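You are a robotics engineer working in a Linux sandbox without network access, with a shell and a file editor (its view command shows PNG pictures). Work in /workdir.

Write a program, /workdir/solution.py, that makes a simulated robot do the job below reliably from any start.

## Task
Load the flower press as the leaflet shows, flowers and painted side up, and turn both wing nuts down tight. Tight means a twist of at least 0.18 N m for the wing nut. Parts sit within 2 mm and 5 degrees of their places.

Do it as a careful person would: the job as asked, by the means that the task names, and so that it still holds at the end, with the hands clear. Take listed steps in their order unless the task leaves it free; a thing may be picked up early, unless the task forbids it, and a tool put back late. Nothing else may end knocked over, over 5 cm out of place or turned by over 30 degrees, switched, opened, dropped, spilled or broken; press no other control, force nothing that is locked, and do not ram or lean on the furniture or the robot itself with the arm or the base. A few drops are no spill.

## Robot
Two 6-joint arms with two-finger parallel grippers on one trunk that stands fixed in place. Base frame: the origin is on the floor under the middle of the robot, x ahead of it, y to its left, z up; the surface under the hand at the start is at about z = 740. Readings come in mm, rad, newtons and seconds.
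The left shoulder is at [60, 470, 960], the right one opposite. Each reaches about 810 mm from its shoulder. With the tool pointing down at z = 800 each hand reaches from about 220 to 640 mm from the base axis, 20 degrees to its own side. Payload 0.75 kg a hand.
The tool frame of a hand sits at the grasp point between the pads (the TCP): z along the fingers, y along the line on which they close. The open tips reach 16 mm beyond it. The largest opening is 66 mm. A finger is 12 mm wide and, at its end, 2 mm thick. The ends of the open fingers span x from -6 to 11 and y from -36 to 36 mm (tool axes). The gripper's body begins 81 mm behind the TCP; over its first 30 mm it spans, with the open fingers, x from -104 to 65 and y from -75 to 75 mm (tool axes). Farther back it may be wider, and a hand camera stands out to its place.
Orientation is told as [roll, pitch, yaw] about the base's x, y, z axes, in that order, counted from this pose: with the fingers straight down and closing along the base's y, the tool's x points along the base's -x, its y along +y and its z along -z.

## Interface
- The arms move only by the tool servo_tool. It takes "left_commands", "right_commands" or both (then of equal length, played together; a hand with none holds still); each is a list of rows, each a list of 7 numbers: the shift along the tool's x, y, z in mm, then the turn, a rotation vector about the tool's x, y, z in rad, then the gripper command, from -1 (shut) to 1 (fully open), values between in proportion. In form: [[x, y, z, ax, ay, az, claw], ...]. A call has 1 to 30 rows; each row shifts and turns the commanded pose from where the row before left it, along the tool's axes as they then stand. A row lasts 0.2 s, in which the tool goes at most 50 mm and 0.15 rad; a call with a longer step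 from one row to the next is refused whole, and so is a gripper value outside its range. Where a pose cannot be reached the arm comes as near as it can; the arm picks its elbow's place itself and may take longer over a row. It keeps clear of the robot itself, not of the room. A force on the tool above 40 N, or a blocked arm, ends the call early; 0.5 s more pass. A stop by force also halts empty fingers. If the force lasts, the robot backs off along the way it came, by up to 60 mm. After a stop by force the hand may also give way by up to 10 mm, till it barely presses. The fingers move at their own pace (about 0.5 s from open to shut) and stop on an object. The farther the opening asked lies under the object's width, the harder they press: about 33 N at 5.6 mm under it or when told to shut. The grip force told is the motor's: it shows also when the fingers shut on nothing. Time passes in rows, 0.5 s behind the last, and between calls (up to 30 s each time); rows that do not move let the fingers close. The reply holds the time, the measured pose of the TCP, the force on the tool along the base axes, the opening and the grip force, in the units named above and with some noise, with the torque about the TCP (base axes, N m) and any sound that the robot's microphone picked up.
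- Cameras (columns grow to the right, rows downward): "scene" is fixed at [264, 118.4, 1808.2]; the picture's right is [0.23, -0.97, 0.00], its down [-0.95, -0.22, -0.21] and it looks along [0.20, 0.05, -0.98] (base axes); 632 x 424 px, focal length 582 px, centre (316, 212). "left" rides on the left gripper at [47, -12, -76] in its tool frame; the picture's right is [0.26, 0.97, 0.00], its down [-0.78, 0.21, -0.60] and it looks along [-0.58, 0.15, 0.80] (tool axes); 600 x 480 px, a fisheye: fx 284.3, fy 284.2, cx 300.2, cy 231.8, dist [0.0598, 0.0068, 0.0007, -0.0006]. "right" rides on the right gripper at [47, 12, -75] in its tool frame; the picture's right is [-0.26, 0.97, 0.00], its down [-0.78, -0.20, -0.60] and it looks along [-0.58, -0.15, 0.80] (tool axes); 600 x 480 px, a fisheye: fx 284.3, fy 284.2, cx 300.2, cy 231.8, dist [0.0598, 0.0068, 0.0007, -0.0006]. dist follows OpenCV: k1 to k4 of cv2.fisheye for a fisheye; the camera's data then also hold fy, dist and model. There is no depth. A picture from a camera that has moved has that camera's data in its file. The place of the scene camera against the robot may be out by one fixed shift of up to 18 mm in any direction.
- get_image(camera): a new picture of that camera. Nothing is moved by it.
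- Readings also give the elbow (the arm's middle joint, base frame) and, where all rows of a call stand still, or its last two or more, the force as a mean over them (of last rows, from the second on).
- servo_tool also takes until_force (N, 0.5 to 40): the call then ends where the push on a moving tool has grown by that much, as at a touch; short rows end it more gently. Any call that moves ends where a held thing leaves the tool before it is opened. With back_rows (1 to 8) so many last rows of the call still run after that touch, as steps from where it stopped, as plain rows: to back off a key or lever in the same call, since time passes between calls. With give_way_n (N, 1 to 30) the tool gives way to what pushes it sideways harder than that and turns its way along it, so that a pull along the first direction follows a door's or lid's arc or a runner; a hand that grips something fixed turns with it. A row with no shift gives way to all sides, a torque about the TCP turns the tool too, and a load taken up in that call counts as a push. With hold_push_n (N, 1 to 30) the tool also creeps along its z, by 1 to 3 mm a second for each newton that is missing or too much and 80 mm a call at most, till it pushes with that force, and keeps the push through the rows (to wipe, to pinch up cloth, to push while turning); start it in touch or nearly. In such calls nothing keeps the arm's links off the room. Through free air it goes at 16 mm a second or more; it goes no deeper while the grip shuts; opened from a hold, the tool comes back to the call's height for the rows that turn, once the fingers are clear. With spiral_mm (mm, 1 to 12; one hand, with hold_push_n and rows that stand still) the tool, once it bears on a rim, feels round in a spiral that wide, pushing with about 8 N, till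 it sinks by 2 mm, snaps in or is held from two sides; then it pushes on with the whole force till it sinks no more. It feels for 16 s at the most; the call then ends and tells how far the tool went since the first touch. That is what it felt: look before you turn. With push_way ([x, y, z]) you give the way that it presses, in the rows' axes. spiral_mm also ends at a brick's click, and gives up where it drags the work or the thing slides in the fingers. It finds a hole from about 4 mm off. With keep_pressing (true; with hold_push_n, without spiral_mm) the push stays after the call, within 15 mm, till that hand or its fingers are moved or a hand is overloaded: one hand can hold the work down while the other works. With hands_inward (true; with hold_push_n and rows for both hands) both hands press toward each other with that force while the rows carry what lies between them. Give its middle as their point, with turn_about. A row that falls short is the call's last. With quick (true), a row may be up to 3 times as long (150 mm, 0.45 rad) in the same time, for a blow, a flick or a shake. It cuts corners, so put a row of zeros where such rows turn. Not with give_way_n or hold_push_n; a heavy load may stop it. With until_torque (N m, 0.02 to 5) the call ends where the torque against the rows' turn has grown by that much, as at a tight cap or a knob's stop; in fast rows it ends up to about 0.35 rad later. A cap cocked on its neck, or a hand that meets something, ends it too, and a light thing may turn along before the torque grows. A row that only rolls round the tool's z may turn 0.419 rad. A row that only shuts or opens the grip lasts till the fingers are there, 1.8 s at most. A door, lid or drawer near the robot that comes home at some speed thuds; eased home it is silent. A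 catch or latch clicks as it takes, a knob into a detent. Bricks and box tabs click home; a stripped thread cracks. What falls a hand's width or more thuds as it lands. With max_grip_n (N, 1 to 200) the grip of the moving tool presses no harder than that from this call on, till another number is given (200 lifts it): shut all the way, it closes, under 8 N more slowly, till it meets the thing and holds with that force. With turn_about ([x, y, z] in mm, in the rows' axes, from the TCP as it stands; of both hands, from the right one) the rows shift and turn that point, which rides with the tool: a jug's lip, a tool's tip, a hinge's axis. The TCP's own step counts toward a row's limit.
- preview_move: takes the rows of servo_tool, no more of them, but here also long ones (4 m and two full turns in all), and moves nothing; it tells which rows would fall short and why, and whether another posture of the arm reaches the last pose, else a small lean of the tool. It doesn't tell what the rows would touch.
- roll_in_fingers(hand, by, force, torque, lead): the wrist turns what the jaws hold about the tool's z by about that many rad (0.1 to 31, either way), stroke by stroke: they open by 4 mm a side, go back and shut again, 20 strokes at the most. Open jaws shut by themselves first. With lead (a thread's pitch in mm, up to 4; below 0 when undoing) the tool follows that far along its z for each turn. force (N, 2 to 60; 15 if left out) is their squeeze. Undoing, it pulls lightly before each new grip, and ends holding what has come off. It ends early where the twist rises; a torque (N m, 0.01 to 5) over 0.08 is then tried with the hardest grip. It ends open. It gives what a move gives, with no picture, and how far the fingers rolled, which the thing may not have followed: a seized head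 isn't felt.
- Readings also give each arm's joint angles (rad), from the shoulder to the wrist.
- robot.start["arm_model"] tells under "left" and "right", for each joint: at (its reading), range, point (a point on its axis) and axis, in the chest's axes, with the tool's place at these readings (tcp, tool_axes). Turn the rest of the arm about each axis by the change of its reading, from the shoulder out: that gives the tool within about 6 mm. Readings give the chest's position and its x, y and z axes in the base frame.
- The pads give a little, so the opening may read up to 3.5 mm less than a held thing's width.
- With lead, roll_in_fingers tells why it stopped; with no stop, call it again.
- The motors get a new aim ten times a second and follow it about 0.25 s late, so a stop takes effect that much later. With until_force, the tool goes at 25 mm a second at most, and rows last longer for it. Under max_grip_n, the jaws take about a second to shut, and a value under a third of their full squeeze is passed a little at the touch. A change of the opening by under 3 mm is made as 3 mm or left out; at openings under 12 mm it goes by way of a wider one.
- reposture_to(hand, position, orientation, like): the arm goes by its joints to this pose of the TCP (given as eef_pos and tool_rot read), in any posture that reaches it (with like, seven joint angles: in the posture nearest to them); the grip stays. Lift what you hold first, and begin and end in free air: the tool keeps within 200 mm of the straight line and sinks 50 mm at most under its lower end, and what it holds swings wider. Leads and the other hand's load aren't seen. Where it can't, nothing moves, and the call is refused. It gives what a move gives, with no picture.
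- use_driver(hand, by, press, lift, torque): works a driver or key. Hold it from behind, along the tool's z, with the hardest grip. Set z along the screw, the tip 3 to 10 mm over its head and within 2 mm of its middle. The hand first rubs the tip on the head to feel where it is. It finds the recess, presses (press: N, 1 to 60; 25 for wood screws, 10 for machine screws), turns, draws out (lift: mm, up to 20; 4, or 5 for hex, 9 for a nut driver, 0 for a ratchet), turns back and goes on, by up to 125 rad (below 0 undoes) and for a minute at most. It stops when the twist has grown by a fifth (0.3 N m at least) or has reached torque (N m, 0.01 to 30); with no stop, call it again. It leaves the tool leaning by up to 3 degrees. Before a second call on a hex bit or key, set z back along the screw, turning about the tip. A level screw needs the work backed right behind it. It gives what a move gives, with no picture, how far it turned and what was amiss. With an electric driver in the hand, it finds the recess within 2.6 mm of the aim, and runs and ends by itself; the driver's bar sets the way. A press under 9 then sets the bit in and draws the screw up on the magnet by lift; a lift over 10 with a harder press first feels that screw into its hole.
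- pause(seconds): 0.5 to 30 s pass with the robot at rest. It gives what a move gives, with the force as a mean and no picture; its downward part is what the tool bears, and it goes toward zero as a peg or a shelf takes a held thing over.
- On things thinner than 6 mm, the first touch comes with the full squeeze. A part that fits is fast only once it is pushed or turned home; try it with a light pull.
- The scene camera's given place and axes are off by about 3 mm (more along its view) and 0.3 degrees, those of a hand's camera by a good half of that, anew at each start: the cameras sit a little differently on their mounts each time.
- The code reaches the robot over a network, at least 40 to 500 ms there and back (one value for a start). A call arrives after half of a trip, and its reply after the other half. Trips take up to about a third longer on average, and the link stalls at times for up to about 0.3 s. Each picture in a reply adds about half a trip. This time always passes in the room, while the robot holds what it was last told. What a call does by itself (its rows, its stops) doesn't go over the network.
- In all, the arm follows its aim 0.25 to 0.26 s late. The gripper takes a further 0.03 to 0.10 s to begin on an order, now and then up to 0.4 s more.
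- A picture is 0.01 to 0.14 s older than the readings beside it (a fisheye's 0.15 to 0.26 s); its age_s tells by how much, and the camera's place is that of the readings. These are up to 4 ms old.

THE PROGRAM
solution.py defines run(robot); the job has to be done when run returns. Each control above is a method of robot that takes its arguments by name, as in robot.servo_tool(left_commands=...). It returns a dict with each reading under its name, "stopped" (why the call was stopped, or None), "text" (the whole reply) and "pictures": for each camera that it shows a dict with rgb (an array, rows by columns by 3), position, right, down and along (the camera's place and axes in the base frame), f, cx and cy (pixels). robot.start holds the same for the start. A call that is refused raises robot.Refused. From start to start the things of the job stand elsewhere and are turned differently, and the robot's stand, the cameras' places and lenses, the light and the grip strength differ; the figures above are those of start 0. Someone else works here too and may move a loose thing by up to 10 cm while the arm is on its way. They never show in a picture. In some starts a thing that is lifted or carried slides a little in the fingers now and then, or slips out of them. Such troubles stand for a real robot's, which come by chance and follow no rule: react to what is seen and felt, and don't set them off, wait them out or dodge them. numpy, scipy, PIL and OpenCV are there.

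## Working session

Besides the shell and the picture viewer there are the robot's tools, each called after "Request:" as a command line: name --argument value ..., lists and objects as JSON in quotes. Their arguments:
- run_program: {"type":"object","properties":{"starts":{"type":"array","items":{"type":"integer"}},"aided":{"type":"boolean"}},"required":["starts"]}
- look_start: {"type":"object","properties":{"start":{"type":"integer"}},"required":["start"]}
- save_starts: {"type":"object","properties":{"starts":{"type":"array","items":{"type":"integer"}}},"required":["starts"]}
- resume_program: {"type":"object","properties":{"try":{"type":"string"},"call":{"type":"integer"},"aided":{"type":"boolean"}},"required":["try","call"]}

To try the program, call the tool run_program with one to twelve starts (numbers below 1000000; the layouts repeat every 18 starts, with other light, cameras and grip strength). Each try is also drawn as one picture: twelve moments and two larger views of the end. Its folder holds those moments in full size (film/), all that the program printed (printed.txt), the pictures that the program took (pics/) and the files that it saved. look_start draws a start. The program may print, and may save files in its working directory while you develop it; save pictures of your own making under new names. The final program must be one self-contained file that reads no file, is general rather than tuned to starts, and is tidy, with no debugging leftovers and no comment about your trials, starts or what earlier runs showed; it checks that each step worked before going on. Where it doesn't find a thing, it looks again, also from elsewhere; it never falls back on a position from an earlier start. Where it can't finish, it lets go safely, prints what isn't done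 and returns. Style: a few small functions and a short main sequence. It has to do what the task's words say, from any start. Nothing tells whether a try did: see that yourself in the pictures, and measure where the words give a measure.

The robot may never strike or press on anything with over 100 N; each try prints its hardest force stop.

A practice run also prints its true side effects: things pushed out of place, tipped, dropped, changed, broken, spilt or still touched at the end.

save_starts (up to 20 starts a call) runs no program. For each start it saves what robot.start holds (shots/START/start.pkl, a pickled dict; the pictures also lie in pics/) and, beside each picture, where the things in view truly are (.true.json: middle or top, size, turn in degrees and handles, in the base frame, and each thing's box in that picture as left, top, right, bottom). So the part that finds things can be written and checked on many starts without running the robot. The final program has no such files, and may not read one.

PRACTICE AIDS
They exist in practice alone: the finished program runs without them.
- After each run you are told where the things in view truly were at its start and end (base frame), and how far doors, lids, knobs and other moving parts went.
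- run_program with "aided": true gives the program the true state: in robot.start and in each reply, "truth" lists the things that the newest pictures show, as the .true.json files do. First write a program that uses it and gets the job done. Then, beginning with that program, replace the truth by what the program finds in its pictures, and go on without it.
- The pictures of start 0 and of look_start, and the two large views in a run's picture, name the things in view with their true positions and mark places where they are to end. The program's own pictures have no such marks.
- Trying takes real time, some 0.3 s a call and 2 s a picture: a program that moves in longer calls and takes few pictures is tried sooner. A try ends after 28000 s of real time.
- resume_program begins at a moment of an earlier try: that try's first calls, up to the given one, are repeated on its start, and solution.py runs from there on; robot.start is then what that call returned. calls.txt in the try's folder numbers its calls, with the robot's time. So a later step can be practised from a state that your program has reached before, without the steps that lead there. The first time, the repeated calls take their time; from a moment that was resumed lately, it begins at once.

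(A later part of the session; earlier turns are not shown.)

Request:
run_program --starts '[146,148,156,159,160,162,163,165,167,169,172,175]' --aided true

```text
start 146: the program ran to its end; ended at 3690 s after 1724 calls; force stops 0; side effects: none; picture: runs/034_start146/film.png
truly, at the start (base frame, mm): press base middle [603.0, 96.0, 771.0], turned -102.0 degrees; cardboard pad middle [559.0, 289.0, 756.0], turned -10.0 degrees; daisy blotter middle [587.0, -151.0, 755.0], turned 7.0 degrees; cardboard pad middle [601.0, -235.0, 756.0], turned 6.0 degrees; violet blotter middle [610.0, 539.0, 755.0], turned -10.0 degrees; cardboard pad middle [576.0, 372.0, 756.0], turned -11.0 degrees; fern blotter middle [574.0, -67.0, 755.0], turned 8.0 degrees; cardboard pad middle [593.0, 456.0, 756.0], turned -13.0 degrees; painted board middle [436.0, -380.0, 746.0], turned -94.0 degrees; washer middle [498.0, 137.0, 755.0], turned -109.0 degrees; washer middle [377.0, 124.0, 755.0], turned -73.0 degrees; wing nut middle [514.0, 12.0, 747.0], turned 146.0 degrees; wing nut middle [266.0, 186.0, 747.0], turned 174.0 degrees; washer rest middle [384.0, 103.0, 747.0], turned -73.0 degrees; washer rest middle [505.0, 158.0, 747.0], turned -109.0 degrees; drying rest middle [594.0, -192.0, 747.0], turned -81.0 degrees
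truly, at the end (base frame, mm): press base middle [301.0, 6.0, 771.0], turned -101.0 degrees; cardboard pad middle [301.0, 7.0, 777.0], turned -100.0 degrees; daisy blotter middle [301.0, 6.0, 759.0], turned 79.0 degrees; cardboard pad middle [300.0, 5.0, 763.0], turned 80.0 degrees; violet blotter middle [301.0, 6.0, 766.0], turned -100.0 degrees; cardboard pad middle [301.0, 7.0, 770.0], turned -101.0 degrees; fern blotter middle [301.0, 5.0, 773.0], turned 79.0 degrees; cardboard pad middle [301.0, 6.0, 756.0], turned -100.0 degrees; painted board middle [301.0, 5.0, 785.0], turned -100.0 degrees; washer middle [289.0, -63.0, 792.0], turned -53.0 degrees; washer middle [313.0, 75.0, 792.0], turned -91.0 degrees; wing nut middle [314.0, 74.0, 801.0], turned 164.0 degrees; wing nut middle [288.0, -63.0, 801.0], turned -62.0 degrees; drying rest middle [584.0, 414.0, 747.0], turned -102.0 degrees; washer rest middle [506.0, 157.0, 747.0], turned -109.0 degrees; washer rest middle [384.0, 103.0, 747.0], turned -73.0 degrees
Trouble: the fingers missed the nut.
Trouble: the hand was stopped on its way to the nut.
Trouble: the arm was stopped on its way.
Trouble: the pad did not come up.
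Trouble: the arm was stopped on its way.
The press is loaded and both wing nuts are tight.

start 148: the program ran to its end; ended at 2733 s after 1088 calls; force stops 0; side effects: none; picture: runs/034_start148/film.png
truly, at the start (base frame, mm): press base middle [606.0, 59.0, 771.0], turned 40.0 degrees; cardboard pad middle [572.0, 236.0, 756.0], turned 11.0 degrees; daisy blotter middle [587.0, -201.0, 755.0], turned 5.0 degrees; cardboard pad middle [597.0, -285.0, 756.0], turned 4.0 degrees; violet blotter middle [531.0, 488.0, 755.0], turned 11.0 degrees; cardboard pad middle [559.0, 320.0, 756.0], turned 10.0 degrees; fern blotter middle [577.0, -117.0, 755.0], turned 6.0 degrees; cardboard pad middle [545.0, 404.0, 756.0], turned 8.0 degrees; painted board middle [504.0, -487.0, 746.0], turned 26.0 degrees; washer middle [376.0, 61.0, 755.0], turned -107.0 degrees; washer middle [482.0, 45.0, 755.0], turned -105.0 degrees; wing nut middle [474.0, 103.0, 747.0], turned 91.0 degrees; wing nut middle [361.0, 196.0, 747.0], turned -134.0 degrees; washer rest middle [382.0, 82.0, 747.0], turned -107.0 degrees; washer rest middle [477.0, 23.0, 747.0], turned -105.0 degrees; drying rest middle [592.0, -243.0, 747.0], turned -83.0 degrees
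truly, at the end (base frame, mm): press base middle [280.0, -9.0, 771.0], turned 85.0 degrees; cardboard pad middle [280.0, -9.0, 777.0], turned -95.0 degrees; daisy blotter middle [280.0, -9.0, 759.0], turned 85.0 degrees; cardboard pad middle [280.0, -9.0, 763.0], turned 85.0 degrees; violet blotter middle [280.0, -8.0, 766.0], turned -95.0 degrees; cardboard pad middle [281.0, -8.0, 756.0], turned -95.0 degrees; fern blotter middle [281.0, -8.0, 773.0], turned 85.0 degrees; cardboard pad middle [281.0, -8.0, 770.0], turned -95.0 degrees; painted board middle [280.0, -10.0, 785.0], turned 85.0 degrees; washer middle [274.0, -79.0, 792.0], turned -177.0 degrees; washer middle [286.0, 60.0, 791.0], turned 173.0 degrees; wing nut middle [274.0, -79.0, 801.0], turned -168.0 degrees; wing nut middle [287.0, 60.0, 801.0], turned 69.0 degrees; drying rest middle [552.0, 361.0, 747.0], turned -81.0 degrees; drying rest middle [592.0, -243.0, 747.0], turned -83.0 degrees
Trouble: the nut did not come up.
The press is loaded and both wing nuts are tight.

start 156: the program ran to its end; ended at 2490 s after 1266 calls; force stops 0; side effects: none; picture: runs/034_start156/film.png
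truly, at the start (base frame, mm): press base middle [620.0, 113.0, 771.0], turned -118.0 degrees; cardboard pad middle [543.0, 304.0, 756.0], turned 4.0 degrees; daisy blotter middle [580.0, -173.0, 755.0], turned -14.0 degrees; cardboard pad middle [563.0, -256.0, 756.0], turned -15.0 degrees; violet blotter middle [535.0, 559.0, 755.0], turned 4.0 degrees; cardboard pad middle [540.0, 389.0, 756.0], turned 3.0 degrees; fern blotter middle [598.0, -90.0, 755.0], turned -13.0 degrees; cardboard pad middle [538.0, 474.0, 756.0], turned 1.0 degrees; painted board middle [723.0, -349.0, 746.0], turned 175.0 degrees; washer middle [392.0, 66.0, 755.0], turned -86.0 degrees; washer middle [484.0, 97.0, 755.0], turned -68.0 degrees; wing nut middle [360.0, -21.0, 747.0], turned -144.0 degrees; wing nut middle [419.0, 293.0, 747.0], turned 120.0 degrees; washer rest middle [390.0, 88.0, 747.0], turned -86.0 degrees; washer rest middle [493.0, 77.0, 747.0], turned -68.0 degrees; drying rest middle [539.0, 431.0, 747.0], turned -88.0 degrees
truly, at the end (base frame, mm): press base middle [277.0, 3.0, 771.0], turned -94.0 degrees; cardboard pad middle [278.0, 3.0, 777.0], turned -95.0 degrees; daisy blotter middle [277.0, 2.0, 759.0], turned 86.0 degrees; cardboard pad middle [278.0, 2.0, 763.0], turned 86.0 degrees; violet blotter middle [277.0, 3.0, 766.0], turned -94.0 degrees; cardboard pad middle [277.0, 2.0, 756.0], turned -94.0 degrees; fern blotter middle [277.0, 2.0, 773.0], turned 86.0 degrees; cardboard pad middle [277.0, 3.0, 770.0], turned -94.0 degrees; painted board middle [277.0, 2.0, 785.0], turned -94.0 degrees; washer middle [272.0, -67.0, 792.0], turned -63.0 degrees; washer middle [282.0, 73.0, 792.0], turned 47.0 degrees; wing nut middle [272.0, -67.0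, 801.0], turned 116.0 degrees; wing nut middle [282.0, 73.0, 801.0], turned 157.0 degrees; drying rest middle [539.0, 431.0, 747.0], turned -88.0 degrees; drying rest middle [572.0, -217.0, 747.0], turned -102.0 degrees
Trouble: the washer is not in the fingers.
The press is loaded and both wing nuts are tight.

start 159: the program ran to its end; ended at 2128 s after 1058 calls; force stops 0; side effects: none; picture: runs/034_start159/film.png
truly, at the start (base frame, mm): press base middle [524.0, 101.0, 771.0], turned 16.0 degrees; cardboard pad middle [494.0, 282.0, 756.0], turned -4.0 degrees; daisy blotter middle [434.0, -136.0, 755.0], turned -20.0 degrees; cardboard pad middle [407.0, -217.0, 756.0], turned -21.0 degrees; violet blotter middle [520.0, 536.0, 755.0], turned -4.0 degrees; cardboard pad middle [503.0, 367.0, 756.0], turned -5.0 degrees; fern blotter middle [461.0, -55.0, 755.0], turned -19.0 degrees; cardboard pad middle [511.0, 451.0, 756.0], turned -7.0 degrees; painted board middle [314.0, -111.0, 746.0], turned 67.0 degrees; washer middle [339.0, 146.0, 755.0], turned -86.0 degrees; washer middle [398.0, 80.0, 755.0], turned -88.0 degrees; wing nut middle [329.0, 367.0, 747.0], turned -119.0 degrees; wing nut middle [412.0, 189.0, 747.0], turned -45.0 degrees; washer rest middle [338.0, 168.0, 747.0], turned -86.0 degrees; washer rest middle [398.0, 58.0, 747.0], turned -88.0 degrees; drying rest middle [421.0, -176.0, 747.0], turned -108.0 degrees
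truly, at the end (base frame, mm): press base middle [263.0, 47.0, 771.0], turned 88.0 degrees; cardboard pad middle [262.0, 48.0, 777.0], turned -92.0 degrees; daisy blotter middle [262.0, 46.0, 759.0], turned 88.0 degrees; violet blotter middle [262.0, 48.0, 766.0], turned -92.0 degrees; fern blotter middle [262.0, 47.0, 773.0], turned 88.0 degrees; painted board middle [263.0, 47.0, 785.0], turned 89.0 degrees; washer middle [265.0, 117.0, 792.0], turned -165.0 degrees; washer middle [261.0, -24.0, 792.0], turned -164.0 degrees; wing nut middle [261.0, -23.0, 801.0], turned 38.0 degrees; wing nut middle [265.0, 117.0, 801.0], turned 157.0 degrees; drying rest middle [508.0, 409.0, 747.0], turned -96.0 degrees; drying rest middle [421.0, -176.0, 747.0], turned -108.0 degrees; washer rest middle [338.0, 168.0, 747.0], turned -86.0 degrees
The press is loaded and both wing nuts are tight.

start 160: the program ran to its end; ended at 2860 s after 1130 calls; force stops 0; side effects: none; picture: runs/034_start160/film.png
truly, at the start (base frame, mm): press base middle [555.0, 2.0, 771.0], turned 72.0 degrees; cardboard pad middle [500.0, 218.0, 756.0], turned 24.0 degrees; daisy blotter middle [506.0, -257.0, 755.0], turned 2.0 degrees; cardboard pad middle [512.0, -342.0, 756.0], turned 1.0 degrees; violet blotter middle [406.0, 456.0, 755.0], turned 24.0 degrees; cardboard pad middle [468.0, 297.0, 756.0], turned 23.0 degrees; fern blotter middle [501.0, -172.0, 755.0], turned 3.0 degrees; cardboard pad middle [437.0, 376.0, 756.0], turned 21.0 degrees; painted board middle [432.0, -418.0, 756.0], turned 135.0 degrees; washer middle [361.0, 84.0, 755.0], turned -85.0 degrees; washer middle [418.0, -34.0, 755.0], turned -80.0 degrees; wing nut middle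 [334.0, -80.0, 747.0], turned 164.0 degrees; wing nut middle [276.0, -79.0, 747.0], turned 80.0 degrees; drying rest middle [509.0, -299.0, 747.0], turned -86.0 degrees; washer rest middle [359.0, 106.0, 747.0], turned -85.0 degrees; washer rest middle [422.0, -56.0, 747.0], turned -80.0 degrees
truly, at the end (base frame, mm): press base middle [272.0, 11.0, 771.0], turned 85.0 degrees; cardboard pad middle [271.0, 11.0, 777.0], turned -95.0 degrees; daisy blotter middle [272.0, 12.0, 759.0], turned 85.0 degrees; cardboard pad middle [271.0, 12.0, 756.0], turned 85.0 degrees; violet blotter middle [271.0, 12.0, 766.0], turned -95.0 degrees; cardboard pad middle [271.0, 12.0, 763.0], turned -95.0 degrees; fern blotter middle [271.0, 11.0, 773.0], turned 85.0 degrees; cardboard pad middle [271.0, 11.0, 770.0], turned -95.0 degrees; painted board middle [272.0, 10.0, 785.0], turned -94.0 degrees; washer middle [278.0, 81.0, 791.0], turned -166.0 degrees; washer middle [267.0, -58.0, 792.0], turned -150.0 degrees; wing nut middle [278.0, 81.0, 801.0], turned 111.0 degrees; wing nut middle [266.0, -58.0, 801.0], turned -87.0 degrees; drying rest middle [454.0, 336.0, 747.0], turned -68.0 degrees; drying rest middle [510.0, -299.0, 747.0], turned -86.0 degrees; washer rest middle [359.0, 106.0, 747.0], turned -85.0 degrees
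Trouble: the washer is not in the fingers.
The press is loaded and both wing nuts are tight.

start 162: the program ran to its end; ended at 2215 s after 1050 calls; force stops 0; side effects: none; picture: runs/034_start162/film.png
truly, at the start (base frame, mm): press base middle [584.0, 164.0, 771.0], turned 34.0 degrees; cardboard pad middle [456.0, 318.0, 756.0], turned 6.0 degrees; daisy blotter middle [526.0, -84.0, 755.0], turned -1.0 degrees; cardboard pad middle [527.0, -169.0, 756.0], turned -2.0 degrees; violet blotter middle [437.0, 572.0, 755.0], turned 6.0 degrees; cardboard pad middle [450.0, 403.0, 756.0], turned 5.0 degrees; fern blotter middle [526.0, 1.0, 755.0], turned 0.0 degrees; cardboard pad middle [444.0, 487.0, 756.0], turned 3.0 degrees; painted board middle [408.0, -216.0, 754.0], turned 172.0 degrees; washer middle [438.0, 198.0, 755.0], turned -88.0 degrees; washer middle [343.0, 98.0, 755.0], turned -95.0 degrees; wing nut middle [428.0, 77.0, 747.0], turned 176.0 degrees; wing nut middle [306.0, -7.0, 747.0], turned 52.0 degrees; washer rest middle [437.0, 220.0, 747.0], turned -88.0 degrees; washer rest middle [341.0, 76.0, 747.0], turned -95.0 degrees; drying rest middle [527.0, -126.0, 747.0], turned -89.0 degrees
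truly, at the end (base frame, mm): press base middle [264.0, 1.0, 771.0], turned 87.0 degrees; cardboard pad middle [264.0, 1.0, 777.0], turned -93.0 degrees; daisy blotter middle [263.0, 1.0, 759.0], turned 87.0 degrees; cardboard pad middle [263.0, 2.0, 770.0], turned 87.0 degrees; violet blotter middle [263.0, 2.0, 766.0], turned -93.0 degrees; cardboard pad middle [263.0, 2.0, 756.0], turned -93.0 degrees; fern blotter middle [263.0, 2.0, 773.0], turned 87.0 degrees; cardboard pad middle [263.0, 2.0, 763.0], turned -93.0 degrees; painted board middle [264.0, 1.0, 785.0], turned -92.0 degrees; washer middle [268.0, 71.0, 791.0], turned 176.0 degrees; washer middle [261.0, -69.0, 792.0], turned 84.0 degrees; wing nut middle [261.0, -69.0, 801.0], turned -175.0 degrees; wing nut middle [267.0, 71.0, 801.0], turned -71.0 degrees; drying rest middle [447.0, 445.0, 747.0], turned -86.0 degrees; washer rest middle [437.0, 220.0, 747.0], turned -88.0 degrees
The press is loaded and both wing nuts are tight.

start 163: the program ran to its end; ended at 7117 s after 2865 calls; force stops 0; side effects: none; picture: runs/034_start163/film.png
truly, at the start (base frame, mm): press base middle [523.0, 31.0, 771.0], turned -143.0 degrees; cardboard pad middle [551.0, 264.0, 756.0], turned 20.0 degrees; daisy blotter middle [523.0, -222.0, 755.0], turned -8.0 degrees; cardboard pad middle [514.0, -307.0, 756.0], turned -9.0 degrees; violet blotter middle [473.0, 507.0, 755.0], turned 20.0 degrees; cardboard pad middle [525.0, 345.0, 756.0], turned 19.0 degrees; fern blotter middle [531.0, -137.0, 755.0], turned -7.0 degrees; cardboard pad middle [499.0, 426.0, 756.0], turned 17.0 degrees; painted board middle [513.0, -486.0, 754.0], turned -103.0 degrees; washer middle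 [390.0, 104.0, 755.0], turned -93.0 degrees; washer middle [387.0, 9.0, 755.0], turned -91.0 degrees; wing nut middle [293.0, 60.0, 747.0], turned -63.0 degrees; wing nut middle [343.0, -92.0, 747.0], turned -23.0 degrees; washer rest middle [392.0, 126.0, 747.0], turned -93.0 degrees; washer rest middle [386.0, -13.0, 747.0], turned -91.0 degrees; drying rest middle [512.0, 385.0, 747.0], turned -72.0 degrees
truly, at the end (base frame, mm): press base middle [279.0, 1.0, 771.0], turned -90.0 degrees; cardboard pad middle [278.0, 1.0, 776.0], turned -90.0 degrees; daisy blotter middle [279.0, 0.0, 759.0], turned 90.0 degrees; cardboard pad middle [279.0, 0.0, 756.0], turned 90.0 degrees; violet blotter middle [279.0, 0.0, 766.0], turned -90.0 degrees; cardboard pad middle [279.0, 0.0, 763.0], turned -90.0 degrees; fern blotter middle [278.0, 0.0, 773.0], turned 90.0 degrees; cardboard pad middle [278.0, 0.0, 769.0], turned -90.0 degrees; painted board middle [279.0, 0.0, 784.0], turned 90.0 degrees; washer middle [279.0, -69.0, 791.0], turned 93.0 degrees; washer middle [265.0, -79.0, 799.0], turned 34.0 degrees; wing nut middle [285.0, 175.0, 749.0], turned 180.0 degrees; wing nut middle [345.0, -183.0, 749.0], turned -135.0 degrees; drying rest middle [512.0, 385.0, 747.0], turned -72.0 degrees; drying rest middle [519.0, -264.0, 747.0], turned -96.0 degrees; washer rest middle [392.0, 126.0, 747.0], turned -93.0 degrees
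Trouble: the hand was stopped on its way to the nut.
Trouble: the pad did not come up.
Trouble: the bolts do not show as they should.
Trouble: the washer is not in the fingers.
Trouble: found no way to take a washer.
Trouble: found no way to take a washer.
Trouble: found no way to take a washer.
Trouble: found no way to take a washer.
Trouble: found no way to take a washer.
Trouble: found no way to take a washer.
Trouble: found no way to take a washer.
Trouble: found no way to take a washer.
Not done: put on a washer; start a wing nut; start a wing nut; turn a wing nut down; turn a wing nut down; tighten a wing nut; tighten a wing nut.

start 165: the program ran to its end; ended at 4711 s after 2094 calls; force stops 1, the hardest at 40 N; side effects: none; picture: runs/034_start165/film.png
truly, at the start (base frame, mm): press base middle [552.0, 28.0, 771.0], turned 5.0 degrees; cardboard pad middle [580.0, 191.0, 756.0], turned 21.0 degrees; daisy blotter middle [567.0, -189.0, 755.0], turned -8.0 degrees; cardboard pad middle [558.0, -273.0, 756.0], turned -7.0 degrees; violet blotter middle [498.0, 432.0, 755.0], turned 21.0 degrees; cardboard pad middle [552.0, 271.0, 756.0], turned 20.0 degrees; fern blotter middle [576.0, -105.0, 755.0], turned -7.0 degrees; cardboard pad middle [525.0, 352.0, 756.0], turned 18.0 degrees; painted board middle [603.0, -342.0, 760.0], turned -176.0 degrees; washer middle [340.0, -30.0, 755.0], turned -73.0 degrees; washer middle [400.0, -24.0, 755.0], turned -90.0 degrees; wing nut middle [393.0, 263.0, 747.0], turned -164.0 degrees; wing nut middle [321.0, 210.0, 747.0], turned 139.0 degrees; washer rest middle [400.0, -46.0, 747.0], turned -90.0 degrees; washer rest middle [333.0, -9.0, 747.0], turned -73.0 degrees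; drying rest middle [563.0, -231.0, 747.0], turned -96.0 degrees
truly, at the end (base frame, mm): press base middle [246.0, -1.0, 771.0], turned -94.0 degrees; cardboard pad middle [246.0, -1.0, 776.0], turned -95.0 degrees; daisy blotter middle [246.0, -2.0, 759.0], turned 85.0 degrees; cardboard pad middle [246.0, -2.0, 756.0], turned 85.0 degrees; violet blotter middle [246.0, 0.0, 766.0], turned -95.0 degrees; fern blotter middle [246.0, -1.0, 773.0], turned 85.0 degrees; painted board middle [245.0, -1.0, 784.0], turned -94.0 degrees; washer middle [236.0, -95.0, 748.0], turned 84.0 degrees; washer middle [241.0, -70.0, 791.0], turned -149.0 degrees; wing nut middle [382.0, 177.0, 749.0], turned 1.0 degrees; wing nut middle [337.0, -167.0, 749.0], turned 0.0 degrees; drying rest middle [540.0, 311.0, 747.0], turned -71.0 degrees; drying rest middle [564.0, -231.0, 747.0], turned -96.0 degrees
Trouble: the arm was stopped on its way.
Trouble: the washer does not lie around its bolt.
Trouble: found no way to take a washer.
Trouble: the fingers missed the washer.
Trouble: the washer did not go onto the press.
Trouble: the hand was stopped on its way to the washer.
Trouble: the fingers missed the washer.
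Trouble: found no way to take a washer.
Trouble: found no way to take a washer.
Trouble: found no way to take a washer.
Not done: put on a washer; start a wing nut; start a wing nut; turn a wing nut down; turn a wing nut down; tighten a wing nut; tighten a wing nut.

start 167: the program ran to its end; ended at 8138 s after 3432 calls; force stops 0; side effects: none; picture: runs/034_start167/film.png
truly, at the start (base frame, mm): press base middle [493.0, 27.0, 771.0], turned 103.0 degrees; cardboard pad middle [532.0, 182.0, 756.0], turned -8.0 degrees; daisy blotter middle [498.0, -259.0, 755.0], turned -3.0 degrees; cardboard pad middle [497.0, -344.0, 756.0], turned -4.0 degrees; violet blotter middle [577.0, 432.0, 755.0], turned -8.0 degrees; cardboard pad middle [547.0, 265.0, 756.0], turned -9.0 degrees; fern blotter middle [499.0, -174.0, 755.0], turned -2.0 degrees; cardboard pad middle [562.0, 349.0, 756.0], turned -11.0 degrees; painted board middle [426.0, -465.0, 758.0], turned 51.0 degrees; washer middle [371.0, 49.0, 755.0], turned -115.0 degrees; washer middle [389.0, -65.0, 755.0], turned -75.0 degrees; wing nut middle [294.0, 264.0, 747.0], turned 12.0 degrees; wing nut middle [537.0, -99.0, 747.0], turned 92.0 degrees; drying rest middle [497.0, -301.0, 747.0], turned -91.0 degrees; washer rest middle [395.0, -86.0, 747.0], turned -75.0 degrees; washer rest middle [381.0, 69.0, 747.0], turned -115.0 degrees
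truly, at the end (base frame, mm): 
Trouble: the bolts do not show as they should.
Trouble: the pad did not go onto the press.
Trouble: the pad did not go onto the press.
Trouble: the pad did not go onto the press.
Trouble: the arm was stopped on its way.
Trouble: found no way to take a wing nut.
Trouble: found no way to take a wing nut.
Trouble: found no way to take a wing nut.
Trouble: found no way to take a wing nut.
Trouble: found no way to take a wing nut.
Trouble: found no way to take a wing nut.
Trouble: found no way to take a wing nut.
Not done: start a wing nut; turn a wing nut down; turn a wing nut down; tighten a wing nut; tighten a wing nut.

start 169: the program ran to its end; ended at 2412 s after 1151 calls; force stops 0; side effects: none; picture: runs/034_start169/film.png
truly, at the start (base frame, mm): press base middle [364.0, 105.0, 771.0], turned 100.0 degrees; cardboard pad middle [504.0, 311.0, 756.0], turned -14.0 degrees; daisy blotter middle [560.0, -131.0, 755.0], turned 3.0 degrees; cardboard pad middle [567.0, -215.0, 756.0], turned 2.0 degrees; violet blotter middle [573.0, 556.0, 755.0], turned -14.0 degrees; cardboard pad middle [527.0, 393.0, 756.0], turned -15.0 degrees; fern blotter middle [553.0, -46.0, 755.0], turned 4.0 degrees; cardboard pad middle [550.0, 475.0, 756.0], turned -17.0 degrees; painted board middle [639.0, -343.0, 758.0], turned 157.0 degrees; washer middle [586.0, 172.0, 755.0], turned -72.0 degrees; washer middle [465.0, 165.0, 755.0], turned -70.0 degrees; wing nut middle [640.0, 124.0, 747.0], turned -178.0 degrees; wing nut middle [325.0, -41.0, 747.0], turned -149.0 degrees; washer rest middle [472.0, 144.0, 747.0], turned -70.0 degrees; drying rest middle [563.0, -173.0, 747.0], turned -85.0 degrees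; washer rest middle [579.0, 193.0, 747.0], turned -72.0 degrees
truly, at the end (base frame, mm): press base middle [262.0, 4.0, 771.0], turned 83.0 degrees; cardboard pad middle [262.0, 4.0, 777.0], turned -97.0 degrees; daisy blotter middle [263.0, 3.0, 759.0], turned 83.0 degrees; cardboard pad middle [263.0, 3.0, 763.0], turned 83.0 degrees; violet blotter middle [263.0, 4.0, 766.0], turned -97.0 degrees; cardboard pad middle [262.0, 5.0, 756.0], turned -96.0 degrees; fern blotter middle [263.0, 4.0, 773.0], turned 83.0 degrees; cardboard pad middle [263.0, 4.0, 770.0], turned -97.0 degrees; painted board middle [262.0, 3.0, 785.0], turned -96.0 degrees; washer middle [270.0, 73.0, 791.0], turned 168.0 degrees; washer middle [255.0, -65.0, 792.0], turned 166.0 degrees; wing nut middle [270.0, 73.0, 801.0], turned 78.0 degrees; wing nut middle [254.0, -66.0, 801.0], turned -70.0 degrees; drying rest middle [539.0, 433.0, 747.0], turned -106.0 degrees; washer rest middle [473.0, 144.0, 747.0], turned -70.0 degrees; drying rest middle [564.0, -172.0, 747.0], turned -86.0 degrees
The press is loaded and both wing nuts are tight.

start 172: the program ran to its end; ended at 2255 s after 1072 calls; force stops 0; side effects: none; picture: runs/034_start172/film.png
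truly, at the start (base frame, mm): press base middle [537.0, 130.0, 771.0], turned 100.0 degrees; cardboard pad middle [516.0, 317.0, 756.0], turned 12.0 degrees; daisy blotter middle [563.0, -131.0, 755.0], turned -18.0 degrees; cardboard pad middle [539.0, -213.0, 756.0], turned -19.0 degrees; violet blotter middle [471.0, 568.0, 755.0], turned 12.0 degrees; cardboard pad middle [501.0, 401.0, 756.0], turned 11.0 degrees; fern blotter middle [586.0, -50.0, 755.0], turned -17.0 degrees; cardboard pad middle [486.0, 485.0, 756.0], turned 9.0 degrees; painted board middle [443.0, -323.0, 758.0], turned 58.0 degrees; washer middle [357.0, 167.0, 755.0], turned -73.0 degrees; washer middle [445.0, 139.0, 755.0], turned -84.0 degrees; wing nut middle [257.0, 28.0, 747.0], turned 7.0 degrees; wing nut middle [255.0, 225.0, 747.0], turned -113.0 degrees; washer rest middle [350.0, 188.0, 747.0], turned -73.0 degrees; washer rest middle [447.0, 117.0, 747.0], turned -84.0 degrees; drying rest middle [493.0, 442.0, 747.0], turned -80.0 degrees
truly, at the end (base frame, mm): press base middle [286.0, -10.0, 771.0], turned 87.0 degrees; cardboard pad middle [285.0, -9.0, 777.0], turned -92.0 degrees; daisy blotter middle [286.0, -10.0, 759.0], turned 88.0 degrees; cardboard pad middle [285.0, -10.0, 756.0], turned 88.0 degrees; violet blotter middle [286.0, -9.0, 766.0], turned -92.0 degrees; cardboard pad middle [286.0, -9.0, 770.0], turned -92.0 degrees; fern blotter middle [286.0, -11.0, 773.0], turned 87.0 degrees; cardboard pad middle [285.0, -9.0, 763.0], turned -92.0 degrees; painted board middle [286.0, -11.0, 785.0], turned 88.0 degrees; washer middle [283.0, -80.0, 792.0], turned -177.0 degrees; washer middle [288.0, 60.0, 791.0], turned 174.0 degrees; wing nut middle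 [283.0, -80.0, 801.0], turned 107.0 degrees; wing nut middle [289.0, 60.0, 801.0], turned 96.0 degrees; drying rest middle [494.0, 442.0, 747.0], turned -80.0 degrees; washer rest middle [350.0, 188.0, 747.0], turned -73.0 degrees; washer rest middle [447.0, 117.0, 747.0], turned -84.0 degrees
The press is loaded and both wing nuts are tight.

start 175: the program ran to its end; ended at 2096 s after 907 calls; force stops 0; side effects: none; picture: runs/034_start175/film.png
truly, at the start (base frame, mm): press base middle [646.0, 124.0, 771.0], turned -100.0 degrees; cardboard pad middle [586.0, 295.0, 756.0], turned -6.0 degrees; daisy blotter middle [572.0, -146.0, 755.0], turned 9.0 degrees; cardboard pad middle [588.0, -230.0, 756.0], turned 8.0 degrees; violet blotter middle [621.0, 548.0, 755.0], turned -6.0 degrees; cardboard pad middle [598.0, 379.0, 756.0], turned -7.0 degrees; fern blotter middle [556.0, -63.0, 755.0], turned 10.0 degrees; cardboard pad middle [609.0, 464.0, 756.0], turned -9.0 degrees; painted board middle [624.0, -436.0, 746.0], turned -157.0 degrees; washer middle [534.0, 101.0, 755.0], turned -108.0 degrees; washer middle [395.0, 105.0, 755.0], turned -63.0 degrees; wing nut middle [414.0, 278.0, 747.0], turned 93.0 degrees; wing nut middle [312.0, 94.0, 747.0], turned 77.0 degrees; washer rest middle [405.0, 85.0, 747.0], turned -63.0 degrees; drying rest middle [580.0, -188.0, 747.0], turned -79.0 degrees; washer rest middle [540.0, 122.0, 747.0], turned -108.0 degrees
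truly, at the end (base frame, mm): press base middle [284.0, -3.0, 771.0], turned -97.0 degrees; cardboard pad middle [284.0, -2.0, 777.0], turned -97.0 degrees; daisy blotter middle [284.0, -3.0, 759.0], turned 84.0 degrees; cardboard pad middle [285.0, -3.0, 763.0], turned 83.0 degrees; violet blotter middle [285.0, -3.0, 766.0], turned -97.0 degrees; cardboard pad middle [285.0, -3.0, 770.0], turned -97.0 degrees; fern blotter middle [284.0, -4.0, 773.0], turned 83.0 degrees; cardboard pad middle [284.0, -2.0, 756.0], turned -96.0 degrees; painted board middle [285.0, -4.0, 785.0], turned -96.0 degrees; washer middle [277.0, -72.0, 792.0], turned 168.0 degrees; washer middle [293.0, 67.0, 792.0], turned -88.0 degrees; wing nut middle [293.0, 67.0, 801.0], turned 125.0 degrees; wing nut middle [276.0, -72.0, 801.0], turned 167.0 degrees; drying rest middle [605.0, 421.0, 747.0], turned -98.0 degrees; drying rest middle [580.0, -188.0, 747.0], turned -79.0 degrees
The press is loaded and both wing nuts are tight.
```

```bash
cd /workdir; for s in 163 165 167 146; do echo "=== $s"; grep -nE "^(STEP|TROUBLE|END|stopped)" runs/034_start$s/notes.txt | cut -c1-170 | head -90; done
```

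```text
=== 163
1:STEP survey - t 0.0 call 0
10:STEP clear_site - t 259.0 call 94
14:stopped left None ["left hand out of reach, approached as far as the arm can: row 2 (row 2: the arm would meet the robot's body; short by 4.0 mm and 0.0 rad)"]
15:TROUBLE the hand was stopped on its way to the nut
16:STEP clear_site - t 280.0 call 104
38:STEP bring_base - t 598.2 call 230
48:STEP add_layer pad t 660.2 call 258
62:STEP add_layer daisy t 736.9 call 294
76:STEP add_layer pad t 806.3 call 331
90:STEP add_layer violet t 875.0 call 363
104:STEP add_layer pad t 937.8 call 396
118:STEP add_layer fern t 998.3 call 428
132:STEP add_layer pad t 1062.7 call 459
139:stopped left stopped in row 6 (left hand): the held thing left the tool; the commanded pose is now the measured one []
140:TROUBLE the pad did not come up
146:STEP add_layer pad t 1266.8 call 540
160:STEP add_layer board t 1353.3 call 581
174:STEP add_washer -70 t 1429.0 call 616
182:TROUBLE the bolts do not show as they should
196:STEP add_washer -70 t 1667.7 call 713
209:TROUBLE the washer is not in the fingers
273:STEP add_washer -70 t 2671.3 call 1107
287:STEP add_washer 70 t 2743.5 call 1142
289:TROUBLE found no way to take a washer
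353:STEP add_washer 70 t 3662.4 call 1503
355:TROUBLE found no way to take a washer
369:STEP add_washer 70 t 3864.9 call 1580
371:TROUBLE found no way to take a washer
433:STEP add_washer 70 t 4736.3 call 1926
435:TROUBLE found no way to take a washer
465:STEP add_washer 70 t 5159.0 call 2090
467:TROUBLE found no way to take a washer
529:STEP add_washer 70 t 5990.7 call 2429
531:TROUBLE found no way to take a washer
594:STEP add_washer 70 t 6914.8 call 2786
596:TROUBLE found no way to take a washer
610:STEP add_washer 70 t 7106.4 call 2861
612:TROUBLE found no way to take a washer
613:END 7110.4 ['put on a washer', 'start a wing nut', 'start a wing nut', 'turn a wing nut down', 'turn a wing nut down', 'tighten a wing nut', 'tighten a wing nut']
=== 165
1:STEP survey - t 0.0 call 0
10:STEP clear_site - t 236.2 call 93
27:STEP bring_base - t 360.5 call 152
33:stopped left stopped in row 6 (left hand): the held thing left the tool; the commanded pose is now the measured one []
34:TROUBLE the arm was stopped on its way
35:STEP bring_base - t 389.3 call 168
50:STEP add_layer pad t 595.0 call 257
64:STEP add_layer daisy t 662.7 call 296
78:STEP add_layer pad t 720.5 call 331
92:STEP add_layer violet t 782.5 call 362
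106:STEP add_layer pad t 849.3 call 401
120:STEP add_layer fern t 909.7 call 437
134:STEP add_layer pad t 984.2 call 478
148:STEP add_layer board t 1054.7 call 516
162:STEP add_washer -70 t 1120.8 call 553
184:TROUBLE the washer does not lie around its bolt
248:STEP add_washer -70 t 2033.1 call 952
262:STEP add_washer 70 t 2084.5 call 986
264:TROUBLE found no way to take a washer
275:STEP add_washer 70 t 2257.4 call 1054
281:TROUBLE the fingers missed the washer
292:STEP add_washer 70 t 2449.8 call 1131
308:TROUBLE the washer did not go onto the press
321:STEP add_washer 70 t 2692.3 call 1239
325:stopped right stopped in row 4 (right hand): the force on the tool passed its limit at 40 N (the readings are from after the stop); the commanded pose is now the meas
326:TROUBLE the hand was stopped on its way to the washer
337:STEP add_washer 70 t 2884.6 call 1316
343:TROUBLE the fingers missed the washer
355:stopped right None ["right hand out of reach, approached as far as the arm can: row 7 (row 7: the arm would meet the robot's body; short by 1.0 mm and 0.087 rad)"]
358:STEP add_washer 70 t 3101.3 call 1406
360:TROUBLE found no way to take a washer
423:STEP add_washer 70 t 3915.8 call 1750
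425:TROUBLE found no way to take a washer
488:STEP add_washer 70 t 4700.2 call 2090
490:TROUBLE found no way to take a washer
491:END 4704.1 ['put on a washer', 'start a wing nut', 'start a wing nut', 'turn a wing nut down', 'turn a wing nut down', 'tighten a wing nut', 'tighten a wing nut']
=== 167
1:STEP survey - t 0.0 call 0
10:STEP clear_site - t 247.9 call 96
36:STEP bring_base - t 429.5 call 186
46:STEP add_layer pad t 493.4 call 215
60:STEP add_layer daisy t 548.4 call 243
74:STEP add_layer pad t 607.7 call 274
88:STEP add_layer violet t 668.2 call 306
102:STEP add_layer pad t 719.8 call 337
116:STEP add_layer fern t 782.5 call 370
130:STEP add_layer pad t 840.0 call 405
134:TROUBLE the bolts do not show as they should
140:STEP add_layer pad t 1041.8 call 480
154:TROUBLE the pad did not go onto the press
162:STEP add_layer pad t 1279.6 call 584
176:TROUBLE the pad did not go onto the press
184:STEP add_layer pad t 1513.4 call 684
200:TROUBLE the pad did not go onto the press
208:STEP add_layer pad t 1752.7 call 786
222:STEP add_layer board t 1811.4 call 821
236:STEP add_washer -70 t 1879.0 call 857
252:STEP add_washer 70 t 1926.1 call 886
266:STEP start_nut -70 t 1972.0 call 912
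286:STEP start_nut 70 t 2038.8 call 943
293:stopped left stopped in row 18 (left hand): the held thing left the tool; the commanded pose is now the measured one []
294:TROUBLE the arm was stopped on its way
355:STEP start_nut 70 t 2989.7 call 1321
358:TROUBLE found no way to take a wing nut
418:STEP start_nut 70 t 3872.6 call 1674
421:TROUBLE found no way to take a wing nut
482:STEP start_nut 70 t 4698.8 call 2024
485:TROUBLE found no way to take a wing nut
545:STEP start_nut 70 t 5537.7 call 2373
548:TROUBLE found no way to take a wing nut
608:STEP start_nut 70 t 6341.2 call 2718
611:TROUBLE found no way to take a wing nut
671:STEP start_nut 70 t 7243.4 call 3077
674:TROUBLE found no way to take a wing nut
734:STEP start_nut 70 t 8127.6 call 3428
737:TROUBLE found no way to take a wing nut
738:END 8131.9 ['start a wing nut', 'turn a wing nut down', 'turn a wing nut down', 'tighten a wing nut', 'tighten a wing nut']
=== 146
1:STEP survey - t 0.0 call 0
10:STEP clear_site - t 240.9 call 92
32:stopped right stopped in row 1 (right hand): the held thing left the tool; the commanded pose is now the measured one []
34:TROUBLE the fingers missed the nut
35:STEP clear_site - t 407.0 call 168
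44:stopped left None ["left hand out of reach, approached as far as the arm can: row 3 (row 3: the arm would meet the robot's body; short by 9.0 mm and 0.0 rad)"]
45:TROUBLE the hand was stopped on its way to the nut
46:STEP clear_site - t 632.3 call 252
60:STEP bring_base - t 860.9 call 343
70:STEP add_layer pad t 920.9 call 371
84:STEP add_layer daisy t 994.6 call 407
98:STEP add_layer pad t 1065.2 call 443
112:STEP add_layer violet t 1128.5 call 479
120:stopped left stopped in row 7 (left hand): the held thing left the tool; the commanded pose is now the measured one []
121:TROUBLE the arm was stopped on its way
127:STEP add_layer violet t 1352.9 call 565
141:STEP add_layer pad t 1435.2 call 608
155:STEP add_layer fern t 1491.0 call 640
169:STEP add_layer pad t 1559.3 call 675
176:stopped left stopped in row 6 (left hand): the held thing left the tool; the commanded pose is now the measured one []
177:TROUBLE the pad did not come up
183:STEP add_layer pad t 1789.6 call 764
197:STEP add_layer board t 1856.3 call 799
205:stopped right stopped in row 5 (right hand): the held thing left the tool; the commanded pose is now the measured one []
206:TROUBLE the arm was stopped on its way
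212:STEP add_layer board t 2086.2 call 888
226:STEP add_washer -70 t 2151.1 call 920
240:STEP add_washer 70 t 2221.8 call 958
254:STEP start_nut -70 t 2275.6 call 988
274:STEP start_nut 70 t 2361.2 call 1027
294:STEP tighten -70 t 2438.0 call 1061
341:stopped right stopped in row 15 (right hand): the torque grew by the amount asked; the commanded pose is now the measured one []
415:stopped right stopped in row 6 (right hand): the held thing left the tool; the commanded pose is now the measured one []
422:stopped right stopped in row 8 (right hand): the torque grew by the amount asked; the commanded pose is now the measured one []
463:stopped right stopped in row 5 (right hand): the held thing left the tool; the commanded pose is now the measured one []
468:stopped right stopped in row 9 (right hand): the torque grew by the amount asked; the commanded pose is now the measured one []
476:stopped right stopped in row 5 (right hand): the held thing left the tool; the commanded pose is now the measured one []
480:STEP tighten 70 t 2946.9 call 1343
527:stopped left stopped in row 10 (left hand): the held thing left the tool; the commanded pose is now the measured one []
607:stopped left stopped in row 2 (left hand): the held thing left the tool; the commanded pose is now the measured one []
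613:stopped left stopped in row 5 (left hand): the torque grew by the amount asked; the commanded pose is now the measured one []
623:stopped left stopped in row 5 (left hand): the held thing left the tool; the commanded pose is now the measured one []
628:stopped left stopped in row 10 (left hand): the torque grew by the amount asked; the commanded pose is now the measured one []
635:stopped left stopped in row 5 (left hand): the held thing left the tool; the commanded pose is now the measured one []
639:STEP tighten -70 t 3411.0 call 1590
650:stopped right stopped in row 11 (right hand): the torque grew by the amount asked; the commanded pose is now the measured one []
660:stopped right stopped in row 5 (right hand): the held thing left the tool; the commanded pose is now the measured one []
665:stopped right stopped in row 10 (right hand): the torque grew by the amount asked; the commanded pose is now the measured one []
674:STEP tighten 70 t 3559.5 call 1658
681:stopped left stopped in row 8 (left hand): the torque grew by the amount asked; the commanded pose is now the measured one []
693:stopped left stopped in row 5 (left hand): the held thing left the tool; the commanded pose is now the measured one []
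698:stopped left stopped in row 9 (left hand): the torque grew by the amount asked; the commanded pose is now the measured one []
713:stopped left stopped in row 5 (left hand): the held thing left the tool; the commanded pose is now the measured one []
717:END 3683.8 []
```

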